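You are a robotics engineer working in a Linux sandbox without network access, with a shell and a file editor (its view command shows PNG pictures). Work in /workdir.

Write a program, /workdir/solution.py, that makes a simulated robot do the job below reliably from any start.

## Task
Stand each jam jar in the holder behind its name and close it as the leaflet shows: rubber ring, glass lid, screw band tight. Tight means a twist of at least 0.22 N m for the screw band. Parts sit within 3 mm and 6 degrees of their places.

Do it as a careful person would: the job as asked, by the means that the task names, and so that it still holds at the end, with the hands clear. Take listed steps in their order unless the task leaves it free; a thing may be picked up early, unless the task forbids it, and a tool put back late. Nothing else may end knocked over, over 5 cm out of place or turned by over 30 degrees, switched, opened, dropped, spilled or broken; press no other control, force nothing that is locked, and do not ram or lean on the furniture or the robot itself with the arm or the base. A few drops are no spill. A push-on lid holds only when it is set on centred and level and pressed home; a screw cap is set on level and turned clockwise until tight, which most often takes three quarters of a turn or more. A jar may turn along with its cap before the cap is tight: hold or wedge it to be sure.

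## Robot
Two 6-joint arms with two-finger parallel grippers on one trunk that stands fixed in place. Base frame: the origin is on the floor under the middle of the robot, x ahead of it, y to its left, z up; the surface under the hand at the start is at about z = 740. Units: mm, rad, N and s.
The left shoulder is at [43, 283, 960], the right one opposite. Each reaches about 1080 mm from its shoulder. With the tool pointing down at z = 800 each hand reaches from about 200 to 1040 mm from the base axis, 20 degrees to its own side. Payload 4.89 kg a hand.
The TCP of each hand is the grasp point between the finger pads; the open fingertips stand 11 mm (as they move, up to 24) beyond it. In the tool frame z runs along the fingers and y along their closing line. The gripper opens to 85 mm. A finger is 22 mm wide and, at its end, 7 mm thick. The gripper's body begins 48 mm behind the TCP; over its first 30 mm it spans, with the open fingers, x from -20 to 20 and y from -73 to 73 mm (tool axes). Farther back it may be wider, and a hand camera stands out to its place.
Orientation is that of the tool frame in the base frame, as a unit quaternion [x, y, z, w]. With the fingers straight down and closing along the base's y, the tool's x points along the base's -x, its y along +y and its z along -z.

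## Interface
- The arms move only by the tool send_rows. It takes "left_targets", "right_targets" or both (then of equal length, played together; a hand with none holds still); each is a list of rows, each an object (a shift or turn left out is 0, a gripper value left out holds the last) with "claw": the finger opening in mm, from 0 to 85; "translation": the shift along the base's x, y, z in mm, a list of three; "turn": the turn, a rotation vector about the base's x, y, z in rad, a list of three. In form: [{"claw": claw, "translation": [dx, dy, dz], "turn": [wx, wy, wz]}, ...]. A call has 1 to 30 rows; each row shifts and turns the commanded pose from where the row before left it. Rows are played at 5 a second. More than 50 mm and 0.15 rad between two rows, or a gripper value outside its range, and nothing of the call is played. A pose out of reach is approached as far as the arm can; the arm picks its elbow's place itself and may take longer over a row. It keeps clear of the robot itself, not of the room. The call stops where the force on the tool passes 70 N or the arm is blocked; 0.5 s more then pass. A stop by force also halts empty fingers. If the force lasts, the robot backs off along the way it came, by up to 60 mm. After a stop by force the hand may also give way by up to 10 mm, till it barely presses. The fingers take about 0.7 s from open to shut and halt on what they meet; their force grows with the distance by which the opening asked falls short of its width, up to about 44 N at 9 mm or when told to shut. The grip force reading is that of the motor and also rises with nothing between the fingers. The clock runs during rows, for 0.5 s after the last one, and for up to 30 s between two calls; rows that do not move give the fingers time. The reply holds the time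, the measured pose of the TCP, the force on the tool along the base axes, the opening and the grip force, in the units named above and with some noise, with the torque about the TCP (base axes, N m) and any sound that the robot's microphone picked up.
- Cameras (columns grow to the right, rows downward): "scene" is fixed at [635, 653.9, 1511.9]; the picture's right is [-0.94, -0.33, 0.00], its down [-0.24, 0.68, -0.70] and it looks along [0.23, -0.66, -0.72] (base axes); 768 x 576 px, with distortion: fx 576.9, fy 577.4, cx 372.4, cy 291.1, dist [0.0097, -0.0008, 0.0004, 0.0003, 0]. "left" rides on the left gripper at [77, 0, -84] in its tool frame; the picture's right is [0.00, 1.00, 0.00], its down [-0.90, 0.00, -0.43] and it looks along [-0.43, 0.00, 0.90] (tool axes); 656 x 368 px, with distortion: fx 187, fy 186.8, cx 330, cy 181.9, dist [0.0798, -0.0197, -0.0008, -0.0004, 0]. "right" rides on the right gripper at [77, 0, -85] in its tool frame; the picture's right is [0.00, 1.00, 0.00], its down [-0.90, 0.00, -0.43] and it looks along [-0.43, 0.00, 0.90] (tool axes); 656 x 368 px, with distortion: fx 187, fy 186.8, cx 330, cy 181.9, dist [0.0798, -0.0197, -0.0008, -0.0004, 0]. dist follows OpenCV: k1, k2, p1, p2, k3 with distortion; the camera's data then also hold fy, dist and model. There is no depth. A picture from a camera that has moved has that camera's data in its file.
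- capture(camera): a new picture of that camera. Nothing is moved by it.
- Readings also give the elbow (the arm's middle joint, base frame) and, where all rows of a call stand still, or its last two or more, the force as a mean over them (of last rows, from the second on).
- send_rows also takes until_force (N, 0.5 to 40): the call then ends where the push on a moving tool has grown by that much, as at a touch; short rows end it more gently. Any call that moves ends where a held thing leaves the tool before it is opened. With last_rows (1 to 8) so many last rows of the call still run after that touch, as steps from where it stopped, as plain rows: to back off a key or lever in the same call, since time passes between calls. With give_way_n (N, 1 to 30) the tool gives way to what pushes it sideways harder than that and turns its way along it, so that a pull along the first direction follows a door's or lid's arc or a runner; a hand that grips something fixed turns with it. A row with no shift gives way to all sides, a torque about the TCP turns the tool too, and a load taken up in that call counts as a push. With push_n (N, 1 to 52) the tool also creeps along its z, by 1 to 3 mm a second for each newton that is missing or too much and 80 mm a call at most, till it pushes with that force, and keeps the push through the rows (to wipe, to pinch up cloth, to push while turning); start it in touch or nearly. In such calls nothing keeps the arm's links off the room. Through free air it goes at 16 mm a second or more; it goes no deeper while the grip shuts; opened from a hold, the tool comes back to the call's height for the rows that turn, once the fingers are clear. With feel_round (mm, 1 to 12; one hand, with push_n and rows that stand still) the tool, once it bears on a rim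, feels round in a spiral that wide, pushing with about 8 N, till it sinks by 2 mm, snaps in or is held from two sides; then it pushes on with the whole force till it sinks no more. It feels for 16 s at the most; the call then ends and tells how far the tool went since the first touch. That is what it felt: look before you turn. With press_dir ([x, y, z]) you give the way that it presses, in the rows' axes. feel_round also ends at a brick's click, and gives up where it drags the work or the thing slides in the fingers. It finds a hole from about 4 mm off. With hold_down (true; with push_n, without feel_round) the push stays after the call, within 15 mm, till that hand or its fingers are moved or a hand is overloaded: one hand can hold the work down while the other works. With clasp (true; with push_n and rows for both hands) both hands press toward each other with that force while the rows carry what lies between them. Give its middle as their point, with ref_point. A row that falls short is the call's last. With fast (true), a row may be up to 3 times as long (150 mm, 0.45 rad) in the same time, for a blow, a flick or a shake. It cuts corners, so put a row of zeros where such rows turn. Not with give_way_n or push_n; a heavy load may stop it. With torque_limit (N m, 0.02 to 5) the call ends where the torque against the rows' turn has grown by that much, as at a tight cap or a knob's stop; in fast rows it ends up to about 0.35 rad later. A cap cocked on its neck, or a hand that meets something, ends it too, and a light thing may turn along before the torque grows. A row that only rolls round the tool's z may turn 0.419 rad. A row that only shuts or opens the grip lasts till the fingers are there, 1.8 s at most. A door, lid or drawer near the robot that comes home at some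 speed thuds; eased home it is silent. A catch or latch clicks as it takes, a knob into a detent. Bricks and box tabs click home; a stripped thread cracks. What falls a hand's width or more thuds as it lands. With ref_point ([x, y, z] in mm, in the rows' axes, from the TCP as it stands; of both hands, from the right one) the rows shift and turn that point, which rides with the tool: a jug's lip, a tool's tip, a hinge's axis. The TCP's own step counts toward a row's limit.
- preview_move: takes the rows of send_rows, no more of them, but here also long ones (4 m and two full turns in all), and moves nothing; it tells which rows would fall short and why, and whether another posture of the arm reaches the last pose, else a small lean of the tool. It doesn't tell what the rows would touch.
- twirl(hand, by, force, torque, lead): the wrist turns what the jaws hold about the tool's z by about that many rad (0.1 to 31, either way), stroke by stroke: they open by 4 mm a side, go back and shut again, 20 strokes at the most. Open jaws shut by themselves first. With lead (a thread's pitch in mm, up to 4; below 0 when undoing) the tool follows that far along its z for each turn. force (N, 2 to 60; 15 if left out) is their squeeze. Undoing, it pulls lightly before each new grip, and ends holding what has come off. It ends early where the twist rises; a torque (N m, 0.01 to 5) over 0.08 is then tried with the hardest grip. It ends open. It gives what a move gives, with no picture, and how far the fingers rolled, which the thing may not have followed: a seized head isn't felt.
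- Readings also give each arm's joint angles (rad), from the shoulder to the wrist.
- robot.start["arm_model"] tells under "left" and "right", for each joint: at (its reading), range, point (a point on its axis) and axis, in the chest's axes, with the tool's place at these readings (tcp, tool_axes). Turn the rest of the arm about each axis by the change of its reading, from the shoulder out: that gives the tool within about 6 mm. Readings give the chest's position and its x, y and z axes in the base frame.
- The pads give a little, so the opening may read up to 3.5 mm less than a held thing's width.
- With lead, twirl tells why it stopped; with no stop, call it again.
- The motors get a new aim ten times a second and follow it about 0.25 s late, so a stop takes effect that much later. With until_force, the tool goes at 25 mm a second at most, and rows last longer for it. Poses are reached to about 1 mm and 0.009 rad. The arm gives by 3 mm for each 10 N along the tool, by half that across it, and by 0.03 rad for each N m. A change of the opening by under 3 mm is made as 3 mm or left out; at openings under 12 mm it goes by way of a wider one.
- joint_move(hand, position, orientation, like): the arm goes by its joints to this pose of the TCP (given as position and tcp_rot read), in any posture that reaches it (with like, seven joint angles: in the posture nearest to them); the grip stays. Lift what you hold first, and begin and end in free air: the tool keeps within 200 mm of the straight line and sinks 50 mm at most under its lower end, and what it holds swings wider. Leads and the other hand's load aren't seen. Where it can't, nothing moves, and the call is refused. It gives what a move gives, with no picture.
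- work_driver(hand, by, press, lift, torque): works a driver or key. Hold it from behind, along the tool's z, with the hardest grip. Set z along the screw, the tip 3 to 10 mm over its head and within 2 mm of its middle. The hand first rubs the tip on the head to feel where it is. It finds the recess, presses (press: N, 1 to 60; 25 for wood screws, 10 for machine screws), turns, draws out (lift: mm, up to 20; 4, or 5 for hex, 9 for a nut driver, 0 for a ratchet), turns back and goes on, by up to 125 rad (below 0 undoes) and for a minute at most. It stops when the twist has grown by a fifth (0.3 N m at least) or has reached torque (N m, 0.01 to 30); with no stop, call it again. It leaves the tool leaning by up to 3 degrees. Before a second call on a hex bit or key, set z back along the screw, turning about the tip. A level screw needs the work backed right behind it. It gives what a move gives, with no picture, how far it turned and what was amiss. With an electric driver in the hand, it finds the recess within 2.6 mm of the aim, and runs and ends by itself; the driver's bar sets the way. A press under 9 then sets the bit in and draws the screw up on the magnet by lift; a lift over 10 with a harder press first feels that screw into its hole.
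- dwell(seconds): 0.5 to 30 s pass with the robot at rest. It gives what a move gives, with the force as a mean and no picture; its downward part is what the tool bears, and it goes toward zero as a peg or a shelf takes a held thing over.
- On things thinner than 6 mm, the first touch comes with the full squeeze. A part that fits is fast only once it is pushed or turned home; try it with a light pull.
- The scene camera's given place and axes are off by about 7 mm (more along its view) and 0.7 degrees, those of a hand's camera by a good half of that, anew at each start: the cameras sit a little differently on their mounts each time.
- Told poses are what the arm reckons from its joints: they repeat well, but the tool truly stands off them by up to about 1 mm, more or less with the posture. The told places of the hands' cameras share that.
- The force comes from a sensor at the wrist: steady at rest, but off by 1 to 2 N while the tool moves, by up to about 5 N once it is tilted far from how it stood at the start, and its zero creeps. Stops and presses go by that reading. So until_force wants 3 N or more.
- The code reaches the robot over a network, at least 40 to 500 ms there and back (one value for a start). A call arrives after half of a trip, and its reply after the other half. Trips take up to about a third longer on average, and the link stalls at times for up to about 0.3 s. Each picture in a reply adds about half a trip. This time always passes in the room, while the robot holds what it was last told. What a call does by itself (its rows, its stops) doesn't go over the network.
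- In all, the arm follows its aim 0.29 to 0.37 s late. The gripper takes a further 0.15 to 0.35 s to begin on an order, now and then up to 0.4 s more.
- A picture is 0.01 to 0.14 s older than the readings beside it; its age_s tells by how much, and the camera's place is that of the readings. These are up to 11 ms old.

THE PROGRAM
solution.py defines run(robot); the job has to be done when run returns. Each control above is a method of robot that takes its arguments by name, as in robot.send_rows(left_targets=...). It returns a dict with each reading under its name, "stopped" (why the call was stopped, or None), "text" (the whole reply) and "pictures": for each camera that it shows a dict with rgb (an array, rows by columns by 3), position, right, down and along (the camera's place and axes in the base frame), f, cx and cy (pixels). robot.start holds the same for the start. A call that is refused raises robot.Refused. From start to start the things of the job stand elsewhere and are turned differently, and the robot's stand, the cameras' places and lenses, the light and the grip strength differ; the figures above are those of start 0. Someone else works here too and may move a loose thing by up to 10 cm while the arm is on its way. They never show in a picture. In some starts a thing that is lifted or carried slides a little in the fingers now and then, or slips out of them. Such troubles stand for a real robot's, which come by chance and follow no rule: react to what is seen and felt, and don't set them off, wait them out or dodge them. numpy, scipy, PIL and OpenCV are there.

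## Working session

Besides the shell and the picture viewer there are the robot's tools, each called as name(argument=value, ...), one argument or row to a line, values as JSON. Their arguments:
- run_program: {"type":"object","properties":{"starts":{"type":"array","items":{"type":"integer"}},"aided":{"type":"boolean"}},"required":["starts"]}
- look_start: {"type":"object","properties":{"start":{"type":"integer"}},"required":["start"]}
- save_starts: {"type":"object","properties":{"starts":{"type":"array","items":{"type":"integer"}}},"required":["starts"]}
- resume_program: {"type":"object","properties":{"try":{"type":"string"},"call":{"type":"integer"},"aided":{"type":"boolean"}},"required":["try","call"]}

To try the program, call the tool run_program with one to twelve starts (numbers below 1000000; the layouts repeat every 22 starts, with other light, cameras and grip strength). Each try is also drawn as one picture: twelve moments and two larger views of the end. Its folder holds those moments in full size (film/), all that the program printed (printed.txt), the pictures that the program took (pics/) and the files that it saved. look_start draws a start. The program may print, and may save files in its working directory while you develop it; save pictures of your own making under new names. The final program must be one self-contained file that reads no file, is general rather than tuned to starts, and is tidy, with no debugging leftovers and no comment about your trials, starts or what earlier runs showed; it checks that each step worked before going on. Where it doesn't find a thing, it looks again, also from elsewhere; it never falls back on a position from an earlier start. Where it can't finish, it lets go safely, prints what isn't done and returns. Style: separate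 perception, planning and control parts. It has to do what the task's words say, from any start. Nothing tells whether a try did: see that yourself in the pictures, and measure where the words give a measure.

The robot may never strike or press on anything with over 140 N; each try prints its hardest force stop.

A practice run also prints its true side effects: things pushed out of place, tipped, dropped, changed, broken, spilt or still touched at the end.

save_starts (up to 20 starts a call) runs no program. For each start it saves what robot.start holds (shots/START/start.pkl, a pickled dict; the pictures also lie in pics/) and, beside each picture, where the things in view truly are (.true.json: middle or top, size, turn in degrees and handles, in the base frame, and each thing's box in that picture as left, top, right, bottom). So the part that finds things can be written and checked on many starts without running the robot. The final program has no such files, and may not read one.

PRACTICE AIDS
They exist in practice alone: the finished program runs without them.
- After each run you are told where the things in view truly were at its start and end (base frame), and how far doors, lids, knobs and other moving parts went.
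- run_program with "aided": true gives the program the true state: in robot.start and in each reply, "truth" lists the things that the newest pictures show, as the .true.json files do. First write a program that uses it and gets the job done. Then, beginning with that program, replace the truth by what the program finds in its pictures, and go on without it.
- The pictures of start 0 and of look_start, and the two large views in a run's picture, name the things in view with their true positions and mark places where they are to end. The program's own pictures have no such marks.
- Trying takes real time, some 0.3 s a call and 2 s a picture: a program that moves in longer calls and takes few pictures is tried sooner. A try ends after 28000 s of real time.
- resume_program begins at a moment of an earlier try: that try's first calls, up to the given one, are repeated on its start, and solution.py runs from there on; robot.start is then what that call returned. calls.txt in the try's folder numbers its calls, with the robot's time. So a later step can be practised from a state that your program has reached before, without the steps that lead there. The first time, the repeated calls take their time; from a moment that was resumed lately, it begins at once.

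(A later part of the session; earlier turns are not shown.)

```bash
cd /workdir; ls; wc -l src/*.py solution.py; cmp solution.py solution_038.py && echo same; ls runs/038_start202 runs/038_start202/pics | head -80; cat runs/038_start202/printed.txt | head -50
```

```text
build.sh
cam0.py
cases.pkl
chk.py
devhook.py
dv.py
e1.py
e2.py
e3.py
ed.py
exp1.py
exp10.py
exp11.py
exp2.py
exp3.py
exp4.py
exp5.py
exp6.py
exp7.py
exp8.py
exp9.py
jarcases.pkl
jarclose.pkl
ld.py
lg.sh
lib0.py
log.txt
m.py
mounts.pkl
mounts2.pkl
pics
rp.py
rs.py
runs
sh.sh
shots
solution.py
solution_038.py
src
src_027
src_031
src_034
src_038
start0
stray.py
t1.py
t10.py
t11.py
t12.py
t2.py
t20.py
t21.py
t22.py
t23.py
t24.py
t25.py
t26.py
t27.py
t28.py
t29.py
t3.py
t30.py
t31.py
t32.py
t33.py
t34.py
t35.py
t36.py
t37.py
t38.py
t39.py
t4.py
t40.py
t41.py
t42.py
t43.py
t44.py
t45.py
t46.py
t47.py
t48.py
t49.py
t5.py
t50.py
t51.py
t52.py
t53.py
t6.py
t7.py
t8.py
t9.py
tm.py
trk.py
v
    54 src/00_head.py
   261 src/10_camera.py
   125 src/20_holder.py
   157 src/30_parts.py
   165 src/40_held.py
   104 src/45_fallen.py
   199 src/50_plan.py
   230 src/60_arm.py
   535 src/70_job.py
  1830 solution.py
  3660 total
same
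runs/038_start202:
calls.txt
film
film.png
pics
printed.txt
solution.py

runs/038_start202/pics:
000_left.json
000_left.png
000_right.json
000_right.png
000_scene.json
000_scene.png
004_left.json
004_left.png
006_left.json
006_left.png
010_right.json
010_right.png
013_right.json
013_right.png
031_right.json
031_right.png
033_right.json
033_right.png
036_right.json
036_right.png
038_right.json
038_right.png
040_right.json
040_right.png
043_right.json
043_right.png
045_right.json
045_right.png
048_right.json
048_right.png
052_left.json
052_left.png
055_left.json
055_left.png
057_left.json
057_left.png
059_left.json
059_left.png
062_left.json
062_left.png
064_left.json
064_left.png
067_left.json
067_left.png
069_left.json
069_left.png
072_left.json
072_left.png
074_left.json
074_left.png
076_left.json
076_left.png
084_left.json
084_left.png
086_left.json
086_left.png
089_left.json
089_left.png
1000_left.json
1000_left.png
1002_left.json
1002_left.png
1004_left.json
1004_left.png
1006_left.json
1006_left.png
1008_left.json
1008_left.png
1011_right.json
1011_right.png
1013_right.json
Setback: a jar cannot be taken where it was seen.
Setback: a jar cannot be taken where it was seen.
Setback: the fingers met something beside a fallen jar.
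Setback: the fingers met something beside a fallen jar.
Setback: the fingers met something beside a fallen jar.
Setback: the fingers met something beside a fallen jar.
Setback: the fingers met something beside a fallen jar.
Setback: the fingers met something beside a fallen jar.
Setback: the fingers met something beside a fallen jar.
Setback: a jar cannot be taken where it was seen.
Setback: the fingers met something beside a fallen jar.
Setback: the fingers met something beside a fallen jar.
Setback: the fingers met something beside a fallen jar.
Setback: the fingers met something beside a fallen jar.
Setback: the fingers met something beside a fallen jar.
Setback: the fingers met something beside a fallen jar.
Setback: the fingers met something beside a fallen jar.
Setback: the fingers met something beside a fallen jar.
Setback: the fingers met something beside a fallen jar.
Setback: the fingers met something beside a fallen jar.
Setback: the fingers met something beside a fallen jar.
Setback: the fingers met something beside a fallen jar.
Setback: the fingers met something beside a fallen jar.
Setback: the fingers met something beside a fallen jar.
Setback: the fingers met something beside a fallen jar.
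Setback: the fingers met something beside a fallen jar.
Setback: the fingers met something beside a fallen jar.
Setback: the fingers met something beside a fallen jar.
Setback: the fingers met something beside a fallen jar.
Setback: the fingers met something beside a fallen jar.
Setback: no jar lay ready to be taken.
Not done: plum: no jar; plum: no rubber ring; plum: no glass lid; plum: no screw band; apricot: no jar; apricot: no rubber ring; apricot: no glass lid; apricot: no screw band; strawberry: no jar; strawberry: no rubber ring; strawberry: no glass lid; strawberry: no screw band
```

View /workdir/runs/038_start202/film.png

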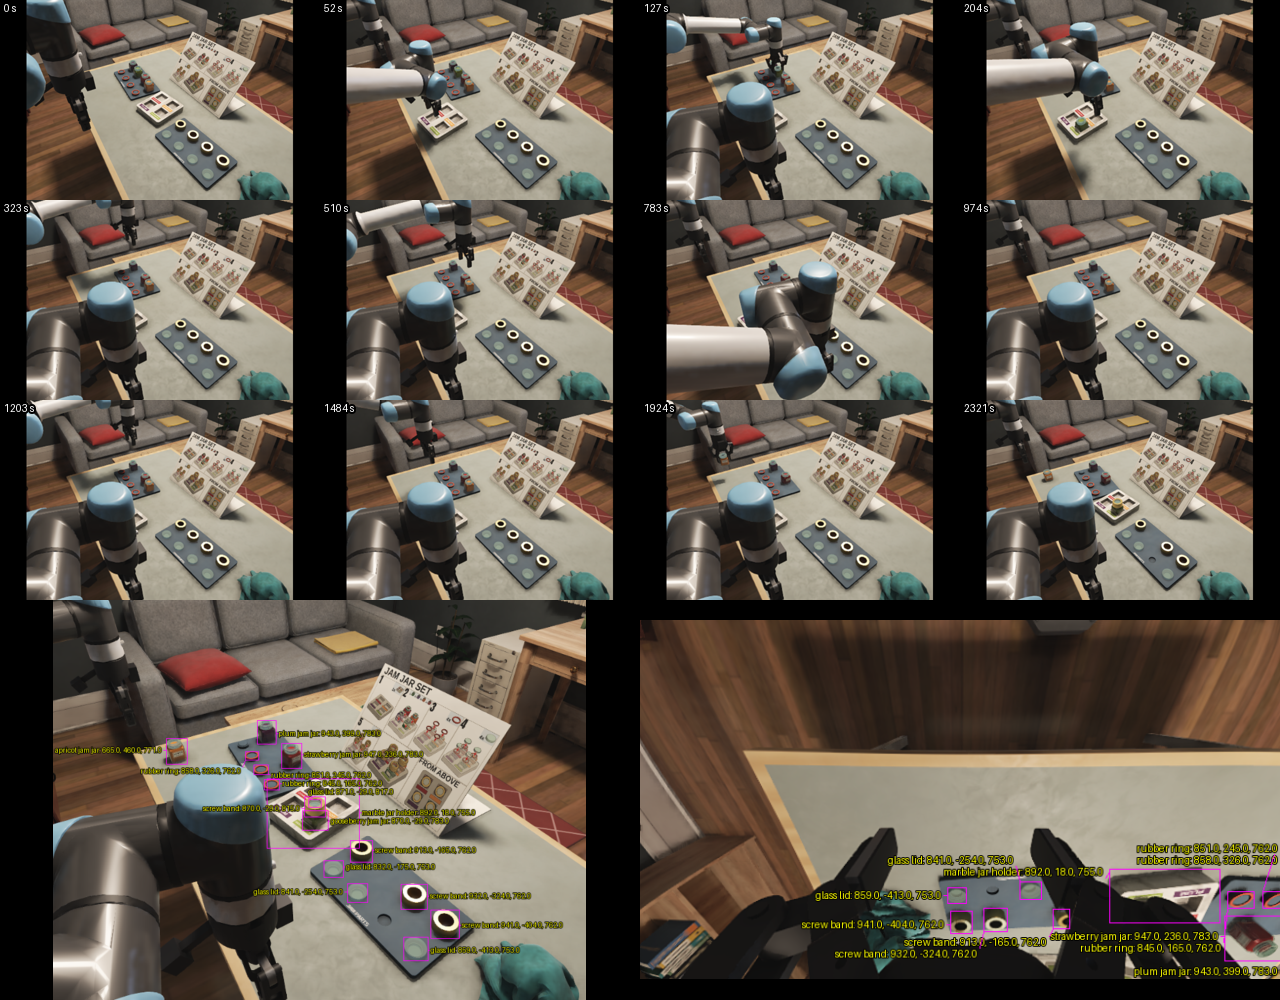

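```bash
cd /workdir; cat src/00_head.py src/30_parts.py src/45_fallen.py src/50_plan.py
```

```text
"""Stand four jam jars in their holder and close each with its ring, lid and band.

The holder is drawn towards the robot, where both hands reach all pockets from straight above,
is filled in the leaflet's order, and is pushed back to its place.
Lengths are in mm, angles in rad, forces in N, all in the robot's base frame.
"""
import itertools
import math
from collections import Counter
from dataclasses import dataclass, replace
from functools import cached_property

import cv2
import numpy as np
from scipy import ndimage
from scipy.optimize import least_squares, linear_sum_assignment
from scipy.spatial.transform import Rotation

# The table and the set
TABLE = 740.0
WORK_AREA = ((570, -660), (1130, 660))
JAR_AREA = ((530, -130), (1090, 540))   # where a jar can come to lie
MAT_TOP, MAT_SIZE = TABLE + 12, (185.5, 309.5)
HOLDER_TOP, HOLDER_SIZE, HOLDER_CORNER = TABLE + 30, (179.6, 169.6), 16.0
POCKETS = ((-30.0, -41.0), (-30.0, 41.0), (50.0, -41.0), (50.0, 41.0))
POCKET_WIDTH = 50.0
LABEL_SIZE, LABEL_OFFSET = (17.0, 62.3), 39.0
JAR_WIDTH, JAM_LEVEL, JAR_LIP = 48.0, 52.4, 62.3
LID_PLUG = 12.7         # radius of what goes into the jar's mouth
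BAND_TOP = 825.0
FLAVOURS = {"apricot": (0.51, -0.63), "strawberry": (0.75, -0.06),  # logs of red and blue over green
            "gooseberry": (-0.10, -0.63), "plum": (0.25, 0.13)}
GLASS = (-0.09, -0.11)
REFLECTION = (0.13, -0.04)      # the lamp's tint against the glass, and each jam's direction from it
JAM_HUES = {"apricot": -0.77, "strawberry": 0.08, "gooseberry": -1.8, "plum": 0.87}
RING_WALL = 7.0         # between the fingers, with one of them inside the ring

# The robot
SIDES = {"left": 1, "right": -1}
SHOULDER = (60.0, 420.0, 960.0)
ARM_SPAN, ARM_OFFSET, WRIST_LINK, HAND_LENGTH = 809.0, 134.0, 100.0, 242.0
FINGER_WIDTH, CAMERA_OFFSET, FULLY_OPEN = 22.0, 77.0, 85.0
GAMMA = 2.2             # of the cameras' pictures

# The way of working
WORK_X = 685.0          # where the holder's middle stands while it is filled
CLEAR = BAND_TOP + 12   # nothing on the table reaches this height
HIGH = TABLE + 210      # from here a hand's camera overlooks a mat
STROKE = 2.0            # the wrist turns this far either way
TWIST = 0.35            # N m to which a band is tightened
SLIDE = 1.8             # mm a row: pushed faster, the holder judders on the table
TRIES = 10              # for each step


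# ---- loose parts

@dataclass(frozen=True)
class Kind:
    """A kind of part. Heights count from its underside (a lid's: of its disc)."""
    name: str
    side: str       # the hand on whose side it is laid out
    radius: float   # of its top face
    hole: float
    height: float   # of its top face
    width: float    # between the fingers
    pinch: float    # height of the fingertips when they take it
    rests: tuple    # heights on which it may lie, the usual one first
    seat: float     # height at which it belongs in the holder


JAR = Kind("jar", "left", 21.15, 13.55, 60.0, 48.0, 27.0, (MAT_TOP, TABLE), MAT_TOP)
RING = Kind("rubber ring", "left", 21.1, 16.6, 4.0, 42.2, -6.5,
            (MAT_TOP + 8, MAT_TOP, TABLE, HOLDER_TOP), JAR.seat + 60)
LID = Kind("glass lid", "right", 20.9, 0.0, 7.5, 42.2, 1.5,
           (MAT_TOP, MAT_TOP + 6, TABLE + 6, HOLDER_TOP + 6), JAR.seat + 64)
BAND = Kind("screw band", "right", 23.55, 14.95, 20.7, 49.5, 5.0, (MAT_TOP, TABLE, HOLDER_TOP), JAR.seat + 53)
FALLEN = Kind("fallen jar", "left", 31.0, 0.0, 48.0, 48.0, 14.0, (TABLE, MAT_TOP, HOLDER_TOP), 0.0)
KINDS = (JAR, RING, LID, BAND)


@dataclass
class Part:
    """A part as it was seen: the place of its underside, and the share of its outline that showed."""
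    kind: Kind
    position: np.ndarray
    share: float = 1.0
    yaw: float = 0.0
    slope: float = 0.0      # of a leaning ring, which rises in the direction of its yaw
    jam: np.ndarray = None  # tint of a jar's jam

    @property
    def on_holder(self):
        return self.position[2] >= HOLDER_TOP


@dataclass
class Hold:
    """A part in the fingers: its underside from the TCP, and the hand's lean with which it is level."""
    kind: Kind
    offset: np.ndarray
    lean: float
    width: float


def facing(eye, radius, height):
    """The near and the far arc of a circle, as seen from the eye."""
    circle = Outline.circle(radius, height)
    near = circle.points[:, :2] @ eye[:2] > radius ** 2
    return circle.only(near), circle.only(~near)


def floor_arc(eye, radius, low, high):
    """What shows of a hole's lower edge through its upper one."""
    circle = Outline.circle(radius, low)
    through = circle.points + (eye - circle.points) * (high - low) / (eye[2] - low)
    return circle.only(np.hypot(through[:, 0], through[:, 1]) < radius)


def mouth_outline(eye):
    """The edge of the jam in a jar, and the mouth's lip where it shows apart from that or hides it."""
    lip = Outline.circle(JAR.hole, JAR_LIP)
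    behind = lip.points + (lip.points - eye) * (JAR_LIP - JAM_LEVEL) / (eye[2] - JAR_LIP)
    gap = np.hypot(behind[:, 0], behind[:, 1]) - JAR.hole
    return floor_arc(eye, JAR.hole, JAM_LEVEL, JAR_LIP) + lip.only((gap < 0) | (gap > 2.5))


def top_face(kind):
    outline = Outline.circle(kind.radius, kind.height)
    return outline + Outline.circle(kind.hole, kind.height) if kind.hole else outline


def part_outline(kind, eye, held=False):
    """The edges that a part shows to an eye, whose place is given from the part's underside."""
    if kind is JAR:
        return Outline.circle(kind.radius, kind.height) + mouth_outline(eye) + facing(eye, 20.6, 48)[0]
    if not held:
        return top_face(kind)
    if kind is LID:
        return top_face(kind) + Outline.circle(kind.width / 2) + facing(eye, LID_PLUG, 0)[1]
    return (facing(eye, kind.radius, kind.height)[1] + facing(eye, kind.width / 2, 0)[0]
            + facing(eye, kind.hole, kind.height)[0]
            + floor_arc(eye, kind.hole, 0 if kind is RING else kind.height - 8, kind.height))


def ring_colour(view, position, radius, height):
    return np.median(view.colours(Outline.circle(radius, height).points + position), axis=0) + 1


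def looks_like(view, kind, position):
    """Whether the colours of the top face and of its middle are those of this kind."""
    red, green, blue = face = ring_colour(view, position, 19.0, kind.height)
    core = ring_colour(view, position, 6.0, kind.height - 4)
    if kind is RING:
        return red > 1.35 * green and core[0] < 1.25 * core[1]
    if kind is BAND:
        brass = red > 215 or blue < 0.85 * green < 0.95 * red < 1.55 * green
        return brass and (core[0] < 0.8 * red or core[2] > 1.4 * blue)
    glass = face.min() > 215 or (red < 1.08 * green and blue > 0.75 * green)
    plain = np.ptp(core / face) < 0.22 * np.max(core / face) and core.sum() > 0.8 * face.sum()
    return glass and (plain or kind is JAR)


def measure(view, kind, position, spread):
    """The part that lies within about spread of this position, at the same height."""
    outline = part_outline(kind, view.origin - position).at(position)
    steps = np.linspace(-spread, spread, 15)
    shifts = grid(steps, steps)
    start = shifts[agreement(view, outline, shifts).argmax()]
    shift, share = fit(view, lambda pose: outline.at([*pose, 0]), start[:2], (2, 1.5))
    return Part(kind, position + [*shift, 0], share)


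def find_parts(view, kind, rests):
    """All parts of this kind that the picture shows on these heights, the clearest first."""
    step, found = 1.5, []
    low = np.maximum(WORK_AREA[0], view.origin[:2] - [200, 300])
    high = np.minimum(WORK_AREA[1], view.origin[:2] + [300, 300])
    for rest in rests:
        image, points, valid = view.plan(low, high, rest + kind.height, step)
        score = match(edge_field(image, valid), top_face(kind), step)
        for peak in peaks(score, points, 0.2, 15)[:10]:
            part = measure(view, kind, peak - up(kind.height), 6 if kind is JAR else 2)
            least = {JAR: 0.55, RING: 0.4}.get(kind, 0.7) if rest == kind.rests[0] else 0.68
            if part.share > least and looks_like(view, kind, part.position):
                found.append(part)
    found.sort(key=lambda part: -part.share - 0.15 * (part.position[2] == kind.rests[0]))
    return [part for index, part in enumerate(found)
            if all(distance(part.position, other.position) > 30 for other in found[:index])]


def jar_body(eye):
    """The level edges on the faces that a square jar turns to the eye, and its upright outer edges."""
    lines = []
    for quarter in range(4):
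        yaw = quarter * math.pi / 2
        ahead, beside = turned(eye, -yaw)[:2]
        if ahead > 34:
            lines += [Outline.line((24, -16, z), (24, 16, z)).at([0, 0, 0], yaw) for z in (3.5, 9, 20, 39.5)]
        else:
            lines.append(Outline.line((23, -16, 44), (23, 16, 44)).at([0, 0, 0], yaw))
    return sum(lines[1:], lines[0])


def jar_yaw(view, position):
    """The turn of a standing jar, up to quarter turns."""
    yaws = np.radians(np.arange(-45, 45, 2.0))
    scores = [agreement(view, jar_body(turned(view.origin - position, -yaw)).at(position, yaw),
                        grid((-0.7, 0, 0.7))).max() for yaw in yaws]
    return float(yaws[np.argmax(scores)])


# ---- fallen parts

def gather(views, masks, holder, filled, area, step):
    """The cells of a volume over this area, and for each the mean of the masks that show it.

    Near pictures count more. Cells within the holder, where nothing can lie, are -1.
    """
    z, x, y = np.meshgrid(np.arange(TABLE + 2, TABLE + 72, step),
                          *(np.arange(low, high, step) for low, high in zip(*area)), indexing="ij")
    cells = np.stack([x, y, z], -1)
    marks = np.array([resample(mask, view.project(cells)) for view, mask in zip(views, masks)])
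    lit = marks.sum(0) > 0.8
    points = cells[lit]
    weights = np.array([view.sees(points) * ~hidden(view.origin, points, holder, filled, -2)
                        / np.maximum(((points - view.origin) ** 2).sum(1) / 300 ** 2, 1) for view in views])
    volume = np.zeros(lit.shape, np.float32)
    volume[lit] = (weights * marks[:, lit]).sum(0) / (weights.sum(0) + 0.5)
    volume[(z < HOLDER_TOP - 2) & (holder.gap(cells) < -3)] = -1
    return cells, volume


def tints(view):
    """The logs of red and of blue over green, pixel by pixel."""
    logs = np.log(cv2.GaussianBlur(view.rgb, (0, 0), 0.7) + 10)
    return logs[..., 0] - logs[..., 1], logs[..., 2] - logs[..., 1]


def thin_line_brush(view):
    width = 2 * round(1000 / (view.origin[2] - HOLDER_TOP)) + 5
    return np.ones((width, width), np.uint8)


def rubber_mask(view):
    """The thin red lines in a picture."""
    red, _ = tints(view)
    ridge = cv2.morphologyEx(red, cv2.MORPH_TOPHAT, thin_line_brush(view))
    return np.clip(np.minimum(ridge - 0.15, red - 0.2) / 0.25, 0, 1)


def jam_mask(view, flavours):
    """The patches in a picture that have the colour of one of these jams."""
    seen, known = np.dstack(tints(view)), np.array([FLAVOURS[flavour] for flavour in flavours])
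    known = known.T / (known ** 2).sum(1)
    along, aside = seen @ known, np.abs(seen[..., ::-1] * [1, -1] @ known)
    return np.clip((along - np.maximum(aside, 0.3)) / 0.2, 0, 1).max(-1).astype(np.float32)


def find_stray_rings(views, holder, filled, area=WORK_AREA, step=4.0):
    """Rings in this area, however they lean, the clearest first."""
    cells, volume = gather(views, [rubber_mask(view) for view in views], holder, filled, area, step)
    border = math.ceil(RING.radius / step)
    near = np.argwhere(ndimage.uniform_filter(np.maximum(volume, 0), 2 * border + 1) > 0.01)
    padded = np.pad(volume, border, constant_values=-0.2)
    strides = np.array(padded.strides) // padded.itemsize
    middles = (near + border) @ strides

    def mean_on(radius, yaw, slope):
        points = Outline.circle(radius).tilted(0, -math.degrees(slope)).at(up(0), yaw).points[::3]
        offsets = np.round(points[:, [2, 0, 1]] / step).astype(int) @ strides
        return padded.ravel()[middles + offsets[:, None]].mean(0)

    scores, poses = np.zeros(len(near)), np.zeros((len(near), 2))
    for slope in np.linspace(0, math.pi / 2, round(24 / step) + 1):
        for yaw in np.linspace(0, 2 * math.pi, 1 + int(96 / step * math.sin(slope)), endpoint=False):
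            score = mean_on((RING.radius + RING.hole) / 2, yaw, slope) - np.maximum(mean_on(8, yaw, slope), 0)
            poses[score > scores] = yaw, slope
            scores = np.maximum(scores, score)
    rings, places = [], cells[tuple(near.T)]
    while scores.max(initial=0) > 0.15 and len(rings) < 4:
        best = scores.argmax()
        rings.append(Part(RING, places[best] - up(RING.height / 2), scores[best], *poses[best]))
        scores[np.linalg.norm(places - places[best], axis=1) < 30] = 0
    return rings


def find_fallen_jars(views, holder, filled, flavours):
    """The places where a jar with one of these jams may lie, the likeliest first."""
    cells, volume = gather(views, [jam_mask(view, flavours) for view in views], holder, filled, JAR_AREA, 4.0)
    score = ndimage.uniform_filter(np.maximum(volume, 0), 11, mode="constant").max(0)
    return [place - up(2) for place in peaks(score, cells[0], 0.15, 15)
            if all(distance(place, holder.pocket(index)) > 40 for index in filled)][:3]


def fallen_outline():
    """The edges of a jar on its side, as seen from above; its mouth points along x."""
    outline = facing(np.array([-200.0, 0, 0]), JAR.radius, JAR.height)[0]
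    for height in (3.5, 44):
        outline += Outline.line((-23, -17, height), (-23, 17, height))
    for side in (-1, 1):
        outline += Outline.line((-18, 23 * side, 5), (-18, 23 * side, 42))
        outline += Outline.line((0, 21 * side, 50), (0, 21 * side, 60))
    return outline.at(up(-JAR_LIP / 2)).tilted(0, 90).at(up(FALLEN.height / 2))


def measure_fallen(view, position):
    """The jar that lies on its side near this position; its yaw is the direction of its mouth."""
    outline, steps = fallen_outline(), np.arange(-16, 16.1, 2)
    shifts, yaws = grid(steps, steps, FALLEN.rests) - up(TABLE), np.radians(np.arange(-180, 180, 5))
    position = np.r_[position[:2], TABLE]
    scores = np.array([agreement(view, outline.at(position, yaw), shifts) for yaw in yaws])
    turn, shift = np.unravel_index(scores.argmax(), scores.shape)
    return Part(FALLEN, position + shifts[shift], scores.max(), yaws[turn])


# ================================================================== planning

def hand_rotation(yaw=0.0, lean=0.0):
    """Fingers down and closing along y, leaned outwards about that line, then turned by yaw."""
    return Rotation.from_euler("ZY", [yaw, math.pi - lean])


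def yaw_of(rotation):
    closing = rotation.apply([0, 1, 0])
    return math.atan2(-closing[0], closing[1])


def straight_rows(shift, start, end, step):
    """Rows for a straight move that starts and ends softly and never winds the wrist past its back."""
    yaws = yaw_of(start), yaw_of(end)
    first, last = (Rotation.from_euler("z", -yaw) * r for yaw, r in zip(yaws, (start, end)))
    tilt, sweep = (last * first.inv()).as_rotvec(), yaws[1] - yaws[0]
    count = math.ceil(max(np.linalg.norm(shift) / step, (np.linalg.norm(tilt) + abs(sweep)) / 0.14, 1))
    marks = np.r_[0, (np.arange(count) + 0.5) / count, 1] if count > 1 else np.array([0.0, 1.0])
    poses = [Rotation.from_euler("z", yaws[0] + mark * sweep) * Rotation.from_rotvec(mark * tilt) * first
             for mark in marks]
    return [{"translation": (shift * part).tolist(), "turn": (after * before.inv()).as_rotvec().tolist()}
            for part, before, after in zip(np.diff(marks), poses, poses[1:])]


def nearer_side(y):
    return "left" if y > 0 else "right"


def in_reach(side, position, rotation):
    """Whether the arm gets there with its elbow still a little bent."""
    sign = SIDES[side]
    z = rotation.apply([0, 0, 1])
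    wrist = np.asarray(position) - HAND_LENGTH * z - [SHOULDER[0], sign * SHOULDER[1], SHOULDER[2]]
    swing = math.atan2(wrist[1], wrist[0]) + sign * math.asin(ARM_OFFSET / math.hypot(*wrist[:2]))
    across = np.array([-math.sin(swing), math.cos(swing), 0])
    link = np.cross(z, across)
    span = wrist - WRIST_LINK * link / np.linalg.norm(link)
    return np.linalg.norm(span - across * (span @ across)) < ARM_SPAN


def least_lean(side, positions, yaw=0.0, most=40):
    """The smallest lean with which all these positions are in reach, or None."""
    for degrees in range(most + 1):
        rotation = hand_rotation(yaw, math.radians(degrees))
        if all(in_reach(side, position, rotation) for position in positions):
            return math.radians(degrees)
    return None


def tip_drop(opening, lean=0.0):
    """How far the lowest corner of a finger lies below the TCP."""
    return fingertip(opening) * math.cos(lean) + FINGER_WIDTH / 2 * abs(math.sin(lean))


def reachable(side, position, rotation):
    """This position, or the nearest one towards the shoulder that the arm reaches."""
    position = np.array(position, float)
    inwards = np.array([SHOULDER[0], SIDES[side] * SHOULDER[1], position[2]]) - position
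    while not in_reach(side, position, rotation):
        position += 0.005 * inwards
    return position


@dataclass
class Grasp:
    """A pose of the TCP, the opening before and after gripping, and the room beside the fingers."""
    position: np.ndarray
    yaw: float
    lean: float
    opening: float
    width: float
    room: float
    merit: float


def misses(part, tried):
    """How often such a part was reached for at this place before."""
    return sum(other.kind is part.kind and distance(part.position, other.position) < 20 for other in tried)


def room_for_hand(tips, yaw, opening, obstacles):
    """The least sideways gap between the obstacles' top edges and a hand with its fingertips here."""
    points = turned(obstacles[obstacles[:, 2] > tips[2]] - tips, -yaw)
    flare = np.maximum(points[:, 2] - 33, 0)
    size = np.minimum(np.c_[FINGER_WIDTH + flare / 2, opening + 22 + 1.3 * flare], [40, 146])
    return box_distance(points, size).min(initial=99)


def plan_grasps(side, part, obstacles, most_lean=25):
    """The ways to take a part, best first: within reach, upright, with room for the fingers.

    A ring that is off its peg leaves no room for the fingers below it, and is taken by its wall,
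    where that is highest.
    """
    kind, grasps, usual = part.kind, [], part.position[2] == part.kind.rests[0] and not part.slope
    yaws = wrap(part.yaw + np.radians(range(0, 360, 90 if kind in (JAR, FALLEN) else 15)))
    pinch, by_wall = kind.pinch if usual else max(kind.pinch, -0.4), kind is RING and not usual
    if by_wall:
        width, ways = RING_WALL, [(-kind.hole, 24), (kind.hole, 24)]
    else:
        width, ways = kind.width, [(0, kind.width + spare) for spare in ((34,) if kind is FALLEN else (14, 8))]
    for yaw, (aside, opening) in itertools.product(yaws[np.abs(yaws) < STROKE + 0.3], ways):
        rise = aside * math.sin(part.slope) * math.sin(part.yaw - yaw)
        tips = part.position[2] + pinch + rise
        tcp = np.r_[part.position[:2], tips + fingertip(width)] + turned([0, aside, 0], yaw)
        lean = least_lean(side, [tcp, tcp + up(CLEAR - min(tips, part.position[2]))], yaw, most_lean)
        if lean is None:
            continue
        room = room_for_hand(np.r_[tcp[:2], tips], yaw, opening, obstacles)
        tcp[2] = tips + tip_drop(width, lean)
        if by_wall:
            ahead = fingertip(width) * math.sin(lean) - min(30 * lean, 9)
        else:
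            ahead = (tcp[2] - part.position[2] - kind.height * 0.6) * math.tan(lean)
        merit = min(room, 8) + 0.3 * (opening - width) - 20 * lean - abs(yaw) + 3 * rise
        grasps.append(Grasp(tcp - turned([ahead, 0, 0], yaw), yaw, lean, opening, width, room, merit))
    return sorted(grasps, key=lambda grasp: -grasp.merit)


def plan_nudges(side, ring, obstacles, axis):
    """Lanes (start, end, rotation) on which the shut fingers push a steep ring over or off its prop.

    The best come first: with room for the hand, well below the ring's top, downhill, and away from
    the table's edge.
    """
    half, lanes = RING.radius * math.sin(ring.slope), []
    tops = [top for top in (TABLE, MAT_TOP, HOLDER_TOP) if -half - 6 < top - ring.position[2] < half]
    levels = np.array(tops or [HOLDER_TOP]) + 3
    for heading, across in itertools.product(axis + np.radians(range(0, 360, 15)), (0, math.pi / 2)):
        yaw, uphill = wrap(heading + across, math.pi), math.cos(heading - ring.yaw)
        back = RING.radius * math.sqrt(1 - (uphill * math.sin(ring.slope)) ** 2) + FINGER_WIDTH / 2 + 6
        ends = ring.position + turned([[-back, 0, 0], [20, 0, 0]], heading)
        lean = least_lean(side, [np.r_[end[:2], CLEAR + 27] for end in ends], yaw)
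        for tips, aside in itertools.product(levels if lean is not None else (), range(-9, 10, 3)):
            lane = np.linspace(*ends, 5) + turned([0, aside, tips - ring.position[2]], heading)
            room = min(room_for_hand(point, yaw, 8, obstacles) for point in lane)
            merit = (4 * min(room, 3) + min(ring.position[2] + half - tips, 12) - 5 * uphill
                     + 3 * math.cos(heading) - 0.2 * abs(aside) - 10 * lean)
            lane += turned([-fingertip(0) * math.sin(lean), 0, tip_drop(0, lean)], yaw)
            lanes.append((merit, heading, (lane[0], lane[-1], hand_rotation(yaw, lean))))
    lanes.sort(key=lambda item: -item[0])
    chosen = []
    for _, heading, lane in lanes:
        if all(abs(wrap(heading - other)) > 1 for other, _ in chosen):
            chosen.append((heading, lane))
    return [lane for _, lane in chosen[:2]]


def slide_clearance(start, end, mats):
    """The least gap between the holder and the mats on a straight slide between poses (x, y, yaw)."""
    corners = grid((-0.5, 0.5), (-0.5, 0.5))
    rounded = corners * [HOLDER_SIZE[0] - 2 * HOLDER_CORNER, HOLDER_SIZE[1] - 2 * HOLDER_CORNER, 0]
    gap = 99.0
    for (x, y, yaw), (mat_x, mat_y, mat_yaw) in itertools.product(np.linspace(start, end, 16), mats):
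        apart = np.array([x - mat_x, y - mat_y, 0])
        own = box_distance(turned(turned(rounded, yaw) + apart, -mat_yaw), MAT_SIZE, 8) - HOLDER_CORNER
        other = box_distance(turned(turned(corners * [*MAT_SIZE, 0], mat_yaw) - apart, -yaw),
                             HOLDER_SIZE, HOLDER_CORNER) + 3
        gap = min(gap, own.min(), other.min())
    return gap


def plan_draw(holder, mats):
    """Two poses by which the holder comes to the work place: a small step aside, then straight."""
    def merit(path):
        aside, end = path
        return min(slide_clearance(aside, end, mats), 9) - 0.04 * abs(end[1]) - 0.1 * abs(aside[1] - holder.y)

    return max(((np.array([holder.x, holder.y + step, holder.yaw]), np.array([WORK_X, y, holder.yaw]))
                for step in range(-12, 13, 3) for y in range(-60, 61, 15)), key=merit)


def plan_return(holder, home, mats):
    """The next push towards home: its direction against the holder's axis, and the pose it ends in."""
    here = np.array([holder.x, holder.y, holder.yaw])
    yaw = holder.yaw + np.clip(home.yaw - holder.yaw, -0.5, 0.5)

    def push_from(start):
        options = []
        for short, step in itertools.product((0, 10, 20), range(-16, 17, 4)):
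            end = np.array([home.x - short, home.y + step, yaw])
            heading = math.atan2(end[1] - start[1], max(end[0] - start[0], 1))
            slant = max(abs(heading - start[2]), abs(heading - end[2]))
            options.append((min(slide_clearance(start, end, mats), 8) - 0.15 * math.hypot(short, step)
                            - 100 * max(slant - 0.25, 0), end))
        return max(options, key=lambda option: option[0])

    merit, end = push_from(here)
    if merit < 0:
        starts = [here + [0, step, 0] for step in range(-180, 181, 15) if step]
        starts = [start for start in starts if slide_clearance(here, start, mats) > 2]
        merits = [push_from(start)[0] - 0.01 * distance(start, here) for start in starts]
        if starts and max(merits) > merit + 3:
            start = starts[int(np.argmax(merits))]
            return math.copysign(math.pi / 2, start[1] - here[1]), start
    return 0.0, end
```

```bash
cd /workdir; sed -n 1,330p src/70_job.py
```

```text
class Bench:
    """The holder: where it is, and how it is brought to the work place and back."""

    def __init__(self, arms):
        self.arms = arms
        self.holder = self.home = self.names = None
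        self.mats = []
        self.stacks = [[] for _ in POCKETS]
        self.tight = set()

    @property
    def filled(self):
        return [index for index, stack in enumerate(self.stacks) if stack]

    @property
    def jars(self):
        return [Part(JAR, self.holder.pocket(index, JAR.seat)) for index in self.filled]

    @property
    def at_work_place(self):
        return abs(self.holder.x - WORK_X) < 30 and abs(self.holder.y) < 80

    def obstacles(self, parts=()):
        """Points round the tops of the holder, its jars, the mats and these parts."""
        rims = [Outline.rectangle((0, 0), HOLDER_SIZE, 6).at(self.holder.point(0, 0), self.holder.yaw)]
        rims += [Outline.rectangle((0, 0), MAT_SIZE, 6).at([x, y, MAT_TOP], yaw) for x, y, yaw in self.mats]
        rims += [Outline.circle(0.55 * part.kind.width, part.kind.height).at(part.position)
                 for part in [*self.jars, *parts]]
        return np.vstack([rim.points for rim in rims])

    def is_loose(self, part):
        """Whether a part can lie where it was seen: beside the holder, or on it clear of the jars."""
        gap = self.holder.gap(part.position)
        if gap < 0 and (part.on_holder or part.kind is JAR):
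            return all(distance(part.position, jar.position) > 40 for jar in self.jars)
        return gap > 10 and not part.on_holder

    def confirm(self, index, parts):
        """Take note of the parts that a pocket was seen to hold; any surprise is a setback."""
        if parts != self.stacks[index]:
            self.stacks[index] = parts
            self.tight.discard(index)
            listed = ", ".join(kind.name for kind in parts) or "nothing"
            raise Setback(f"the pocket for {self.names[index]} now holds {listed}")

    def use(self, side):
        """This arm, once the other one is out of its way."""
        for arm in self.arms.values():
            if arm.side != side:
                arm.park()
        return self.arms[side]

    def locate(self, arm):
        """Look for the holder from above, first where it was last seen."""
        stations = [(800, 40), (700, 0), (700, 150), (800, 170), (660, -120)]
        stations = [(x, y * arm.sign) for x, y in stations]
        if self.holder:
            stations.insert(0, (self.holder.x + 45, self.holder.y))
        for x, y in stations:
            view = arm.look_from([x, y, HIGH - 15])
            holder = find_holder(view, self.filled)
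            if holder:
                self.holder = holder if arm.mount is None else refine_holder(view, holder, self.filled)[0]
                self.home = self.home or self.holder
                return view
        raise Setback("the holder was not found")

    def survey_mats(self):
        """Look down into the gap on either side of the holder's place."""
        self.mats = []
        for side, sign in SIDES.items():
            mat = find_mat(self.use(side).look_from([880, self.home.y + sign * 170, HIGH]), sign)
            if mat is not None:
                self.mats.append(mat)

    def draw(self):
        """Draw the holder to the work place by the wall between its front pockets."""
        self.locate(self.use("left"))
        for _ in range(2):
            if self.at_work_place:
                return
            if not self.mats:
                self.survey_mats()
            arm = self.use("left" if self.holder.y > 30 else "right")
            self.locate(arm)
            wall = self.holder.point(-31, 0, MAT_TOP + 2)
            lean = least_lean(arm.side, [wall + up(25), wall + up(100)], self.holder.yaw)
            if lean is None:
                raise Setback("the holder is out of reach")
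            rotation = hand_rotation(self.holder.yaw, lean)
            grasp = wall + up(tip_drop(32, lean)) - turned([20 * math.sin(lean), 0, 0], self.holder.yaw)
            arm.go(grasp + up(35), rotation, 58)
            if arm.feel(grasp, 10) and arm.position[2] > grasp[2] + 5:
                raise Setback("the fingers missed the holder's pockets")
            arm.grip(0)
            if arm.opening > 25:
                for x, y, _ in plan_draw(self.holder, self.mats):
                    if arm.feel(grasp + [x - self.holder.x, y - self.holder.y, 0], 35, 1.5 * SLIDE):
                        break
                x, y, _ = self.holder.point(0, 0) + arm.position - grasp
                self.holder = Holder(x, y, self.holder.yaw)
            arm.grip(58)
            self.locate(arm)
        raise Setback("the holder did not come to the work place")

    def calibrate(self, side):
        """Find how this hand's camera sits on its mount, and read the holder's names."""
        arm, views = self.use(side), []
        self.locate(arm)
        for degrees, aside, height in ((0, 50, 850), (0, -50, 850), (0, 0, 905), (75, 0, 850), (130, 0, 850),
                                       (-80, 0, 850)):
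            rotation = hand_rotation(self.holder.yaw + arm.sign * math.radians(degrees))
            station = self.holder.point(0, 0, height) + turned([50, aside, 0], yaw_of(rotation))
            arm.move(reachable(side, station, rotation), rotation, FULLY_OPEN)
            views.append(arm.look())
        mount, holder, share = calibrate(views, self.holder)
        if share < 0.8:
            raise Setback(f"the {side} camera's pictures of the holder do not agree")
        arm.mount, self.holder, self.names = mount, holder, read_names(views[2], holder)

    def push(self, arm, face, end):
        """Push the holder with the open fingertips to a pose (x, y, yaw), along its axis turned by face."""
        def hand(pose, gap):
            back = (HOLDER_SIZE[1 if face else 0] + FINGER_WIDTH) / 2 + gap
            middle = np.r_[pose[:2], MAT_TOP + 3 + fingertip(FULLY_OPEN)]
            return middle - turned([back, 0, 0], pose[2] + face), hand_rotation(pose[2] + face)

        start = np.array([self.holder.x, self.holder.y, self.holder.yaw])
        end = start + (end - start) / math.ceil(distance(start, end) / 140)
        position, rotation = hand(start, 10)
        arm.go(np.r_[position[:2], CLEAR + 15], rotation, FULLY_OPEN)
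        if arm.feel(position, 8):
            raise Setback("the fingers met something beside the holder")
        if not arm.travel(*hand(end, 0), step=SLIDE, until_force=30):
            self.holder = Holder(*end)
        arm.travel(arm.aim - turned([16, 0, 0], arm.yaw), step=10.0)

    def give_back(self):
        """Push the holder back to where it stood."""
        self.survey_mats()
        arm = self.use("left" if self.home.y > 30 else "right")
        for _ in range(6):
            self.locate(arm)
            if (distance(self.holder.point(0, 0), self.home.point(0, 0)) < 32
                    and abs(self.holder.yaw - self.home.yaw) < 0.25):
                return
            self.push(arm, *plan_return(self.holder, self.home, self.mats))
        raise Setback("the holder did not go back to its place")


class Rescue:
    """Finds a jar or a ring that has fallen, and sets it on the free table the right way up."""

    def __init__(self, bench):
        self.bench = bench
        self.tried = []

    def survey(self):
        """Pictures of the whole table."""
        return [self.bench.use(side).look_from([x, sign * y, HIGH]) for side, sign in SIDES.items()
                for x, y in ((700, 130), (940, 130), (940, 400), (700, 400))]

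    def look_round(self, point):
        """The rings near this point, from pictures taken on all sides of it."""
        arm, holder = self.bench.use(nearer_side(point[1])), self.bench.holder
        views = [arm.look_from(np.r_[point[:2], CLEAR + 15] + turned([ahead, 0, 0], holder.yaw),
                               holder.yaw + quarter * math.pi / 2)
                 for quarter, ahead in ((-1, 0), (0, 0), (0, CAMERA_OFFSET), (0, CAMERA_OFFSET + 55), (1, 0))]
        return find_stray_rings(views, holder, self.bench.filled, (point[:2] - 50, point[:2] + 50), 2.0)

    def find_ring(self, views):
        """The stray ring that shows most clearly and was tried least."""
        def merit(ring):
            return ring.share - 0.1 * misses(ring, self.tried)

        rings = []
        for guess in find_stray_rings(views + self.survey(), self.bench.holder, self.bench.filled):
            rings += [ring for ring in self.look_round(guess.position)[:1] if ring.share > 0.3]
            if rings and merit(rings[-1]) > 0.55:
                break
        if not rings:
            raise Setback("no rubber ring was found")
        return max(rings, key=merit)

    def ring(self, views):
        """Take a ring that lies nearly flat to the free table; push a steeper one over."""
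        bench, ring = self.bench, self.find_ring(views)
        arm, earlier = bench.use(nearer_side(ring.position[1])), misses(ring, self.tried)
        self.tried.append(ring)
        rest = min(RING.rests, key=lambda height: abs(height - ring.position[2]))
        flat = ring.slope < 0.3 and abs(rest - ring.position[2]) < 4
        if flat:
            ring.slope, ring.position[2] = 0.0, rest
        grasps = plan_grasps(arm.side, ring, bench.obstacles(), 40) if ring.slope < 0.6 else []
        if grasps and earlier % 3 < 2 and (flat or (grasps[0].room > 2 and earlier % 3 == 0)):
            arm.take(ring, grasps[0])
            place = np.array([WORK_X - 10, bench.holder.y + arm.sign * 175, TABLE])
            arm.put_down(Part(RING, place, yaw=arm.yaw / 2))
            return
        lanes = plan_nudges(arm.side, ring, bench.obstacles(), bench.holder.yaw)
        for start, end, rotation in lanes[earlier % 2:]:
            arm.go(np.r_[start[:2], CLEAR + 27], rotation, 0)
            if not arm.feel(start):
                arm.feel(end, 6, SLIDE)
                arm.feel(arm.aim + (start - arm.aim) / 4)
                return

    def jar(self, views):
        """Lay a fallen jar on the free table with its mouth to the left, and turn it up from there."""
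        def look_down(point):
            return bench.use(arm.side).look_from([point[0] + CAMERA_OFFSET, point[1], CLEAR + 15])

        bench, arm = self.bench, self.bench.arms[FALLEN.side]
        missing = [name for name, stack in zip(bench.names, bench.stacks) if not stack]
        places = find_fallen_jars(views + self.survey(), bench.holder, bench.filled, missing)
        jars = (measure_fallen(look_down(place), place) for place in places)
        jar = next((jar for jar in jars if jar.share > 0.4), None)
        if jar is None:
            raise Setback("no jar was found")
        spot = np.array([WORK_X - 20, 330 + 130 * (len(self.tried) % 2), TABLE])
        self.tried.append(jar)
        for _ in range(4):
            turn = wrap(math.pi / 2 - jar.yaw)
            if distance(jar.position, spot) < 25 and abs(turn) < 0.3:
                self.turn_up(arm, jar)
                return
            grasps = plan_grasps(arm.side, jar, bench.obstacles())
            if not grasps:
                raise Setback("a fallen jar is out of reach")
            arm.take(jar, grasps[0])
            arm.put_down(Part(FALLEN, spot, yaw=np.clip(wrap(arm.yaw + turn), -STROKE, STROKE)))
            view = look_down(spot)
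            if measure_nearby(view, Part(JAR, spot)):
                return
            jar = measure_fallen(view, spot)

    @staticmethod
    def turn_up(arm, jar):
        """Grip a lying jar with the hand leaning towards its mouth, and lean the hand over the other way."""
        lean, along, above = math.radians(-55), 36.0, 10.0
        grip = jar.position + turned([along - JAR_LIP / 2, 0, JAR_WIDTH / 2 + above], jar.yaw)
        arm.move(np.r_[grip[:2], arm.aim[2]], hand_rotation(jar.yaw), JAR.width + 20)
        arm.move(grip + up(60), hand_rotation(jar.yaw, lean))
        if arm.feel(grip, 7):
            raise Setback("the fingers met something beside a fallen jar")
        arm.grip(JAR.width - 8)
        if abs(arm.opening - JAR.width) > 3.5:
            raise Setback("the fingers did not close on a fallen jar")
        arm.hold = Hold(FALLEN, np.array([above, 0, -along]), lean + math.pi / 2, JAR.width)
        arm.taken[FALLEN] = jar
        arm.move(grip + up(45), step=12.0)
        arm.put_down()


class Job:
    """The steps of the leaflet."""

    def __init__(self, robot):
        self.arms = {side: Arm(robot, side) for side in SIDES}
        self.bench = Bench(self.arms)
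        self.rescue = Rescue(self.bench)
        self.tried = []         # the parts that were reached for

    # ---- taking parts

    def search(self, kind):
        """The loose parts of this kind, and other parts that may be in the fingers' way."""
        arm, views = self.bench.use(kind.side), []
        stations = [(900, 270), (760, 270), (880, 440), (760, 60), (700, -120)]
        stations = [(x, y * arm.sign) for x, y in stations]
        stations.insert(2, self.bench.holder.point(10, 0)[:2] + [CAMERA_OFFSET, 0])
        for x, y in stations:
            views.append(arm.look_from([x, y, HIGH]))
            parts = [part for part in find_parts(views[-1], kind, kind.rests) if self.bench.is_loose(part)
                     and misses(part, self.tried) < (2 if part.share < 0.7 else 5)]
            if parts:
                return parts, find_parts(views[-1], BAND, BAND.rests[:1]) if kind is LID else []
        views += self.inspect(arm.side)
        if kind in (JAR, RING):
            (self.rescue.jar if kind is JAR else self.rescue.ring)(views)
        raise Setback(f"no {kind.name} lay ready to be taken")

    def fetch(self, kind):
        """Pick up the part of this kind that is easiest to take; returns the arm that holds it."""
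        parts, others = self.search(kind)

        def side_for(part):
            return nearer_side(part.position[1] + 100 * SIDES[kind.side])

        def grasps_for(side, part):
            around = [other for other in parts + others if distance(other.position, part.position) > 20]
            return plan_grasps(side, part, self.bench.obstacles(around))

        def merit(part):
            ease = max([grasp.merit for grasp in grasps_for(side_for(part), part)], default=-99)
            return ease + 20 * part.share - 8 * misses(part, self.tried)

        part = max(parts, key=merit)
        arm, earlier = self.bench.use(side_for(part)), misses(part, self.tried)
        self.tried.append(part)
        yaw = (0.0, 0.8, -0.8)[earlier % 3]
        station = part.position + turned([CAMERA_OFFSET * part.on_holder, 0, kind.height + 53], yaw)
        if any(distance(station, jar.position) < 130 for jar in self.bench.jars):
            station[2] = max(station[2], CLEAR + arm.overhang)
        view = arm.look_from(station, yaw)
        part = measure_closely(view, part) or measure_nearby(view, part)
        grasps = grasps_for(arm.side, part) if part else []
        if not grasps:
            raise Setback(f"a {kind.name} cannot be taken where it was seen")
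        arm.take(part, grasps[earlier % len(grasps)])
        arm.check_hold()
        return arm

    # ---- setting parts in their places

    def look_into(self, arm, index, turn=0.0):
        """A picture from straight above a pocket and the middle of its jar, wherever the holder now is."""
        bench, stack = self.bench, self.bench.stacks[index]
        for aside in (0, 0, 20, -20):
            rotation = hand_rotation(bench.holder.yaw + turn, arm.hold.lean if arm.hold else 0)
            station = (bench.holder.pocket(index, CLEAR + arm.overhang)
                       + turned([CAMERA_OFFSET, aside, 0], yaw_of(rotation)))
            arm.go(reachable(arm.side, station, rotation), rotation)
            view, middle = arm.look(), bench.holder.pocket(index)[:2]
            if arm.hold:
                arm.check_hold(view)
            if not stack:
                holder, share = refine_holder(view, bench.holder, bench.filled)
                if share > 0.5 and distance(holder.pocket(index), middle) < 4:
                    bench.holder = holder
```

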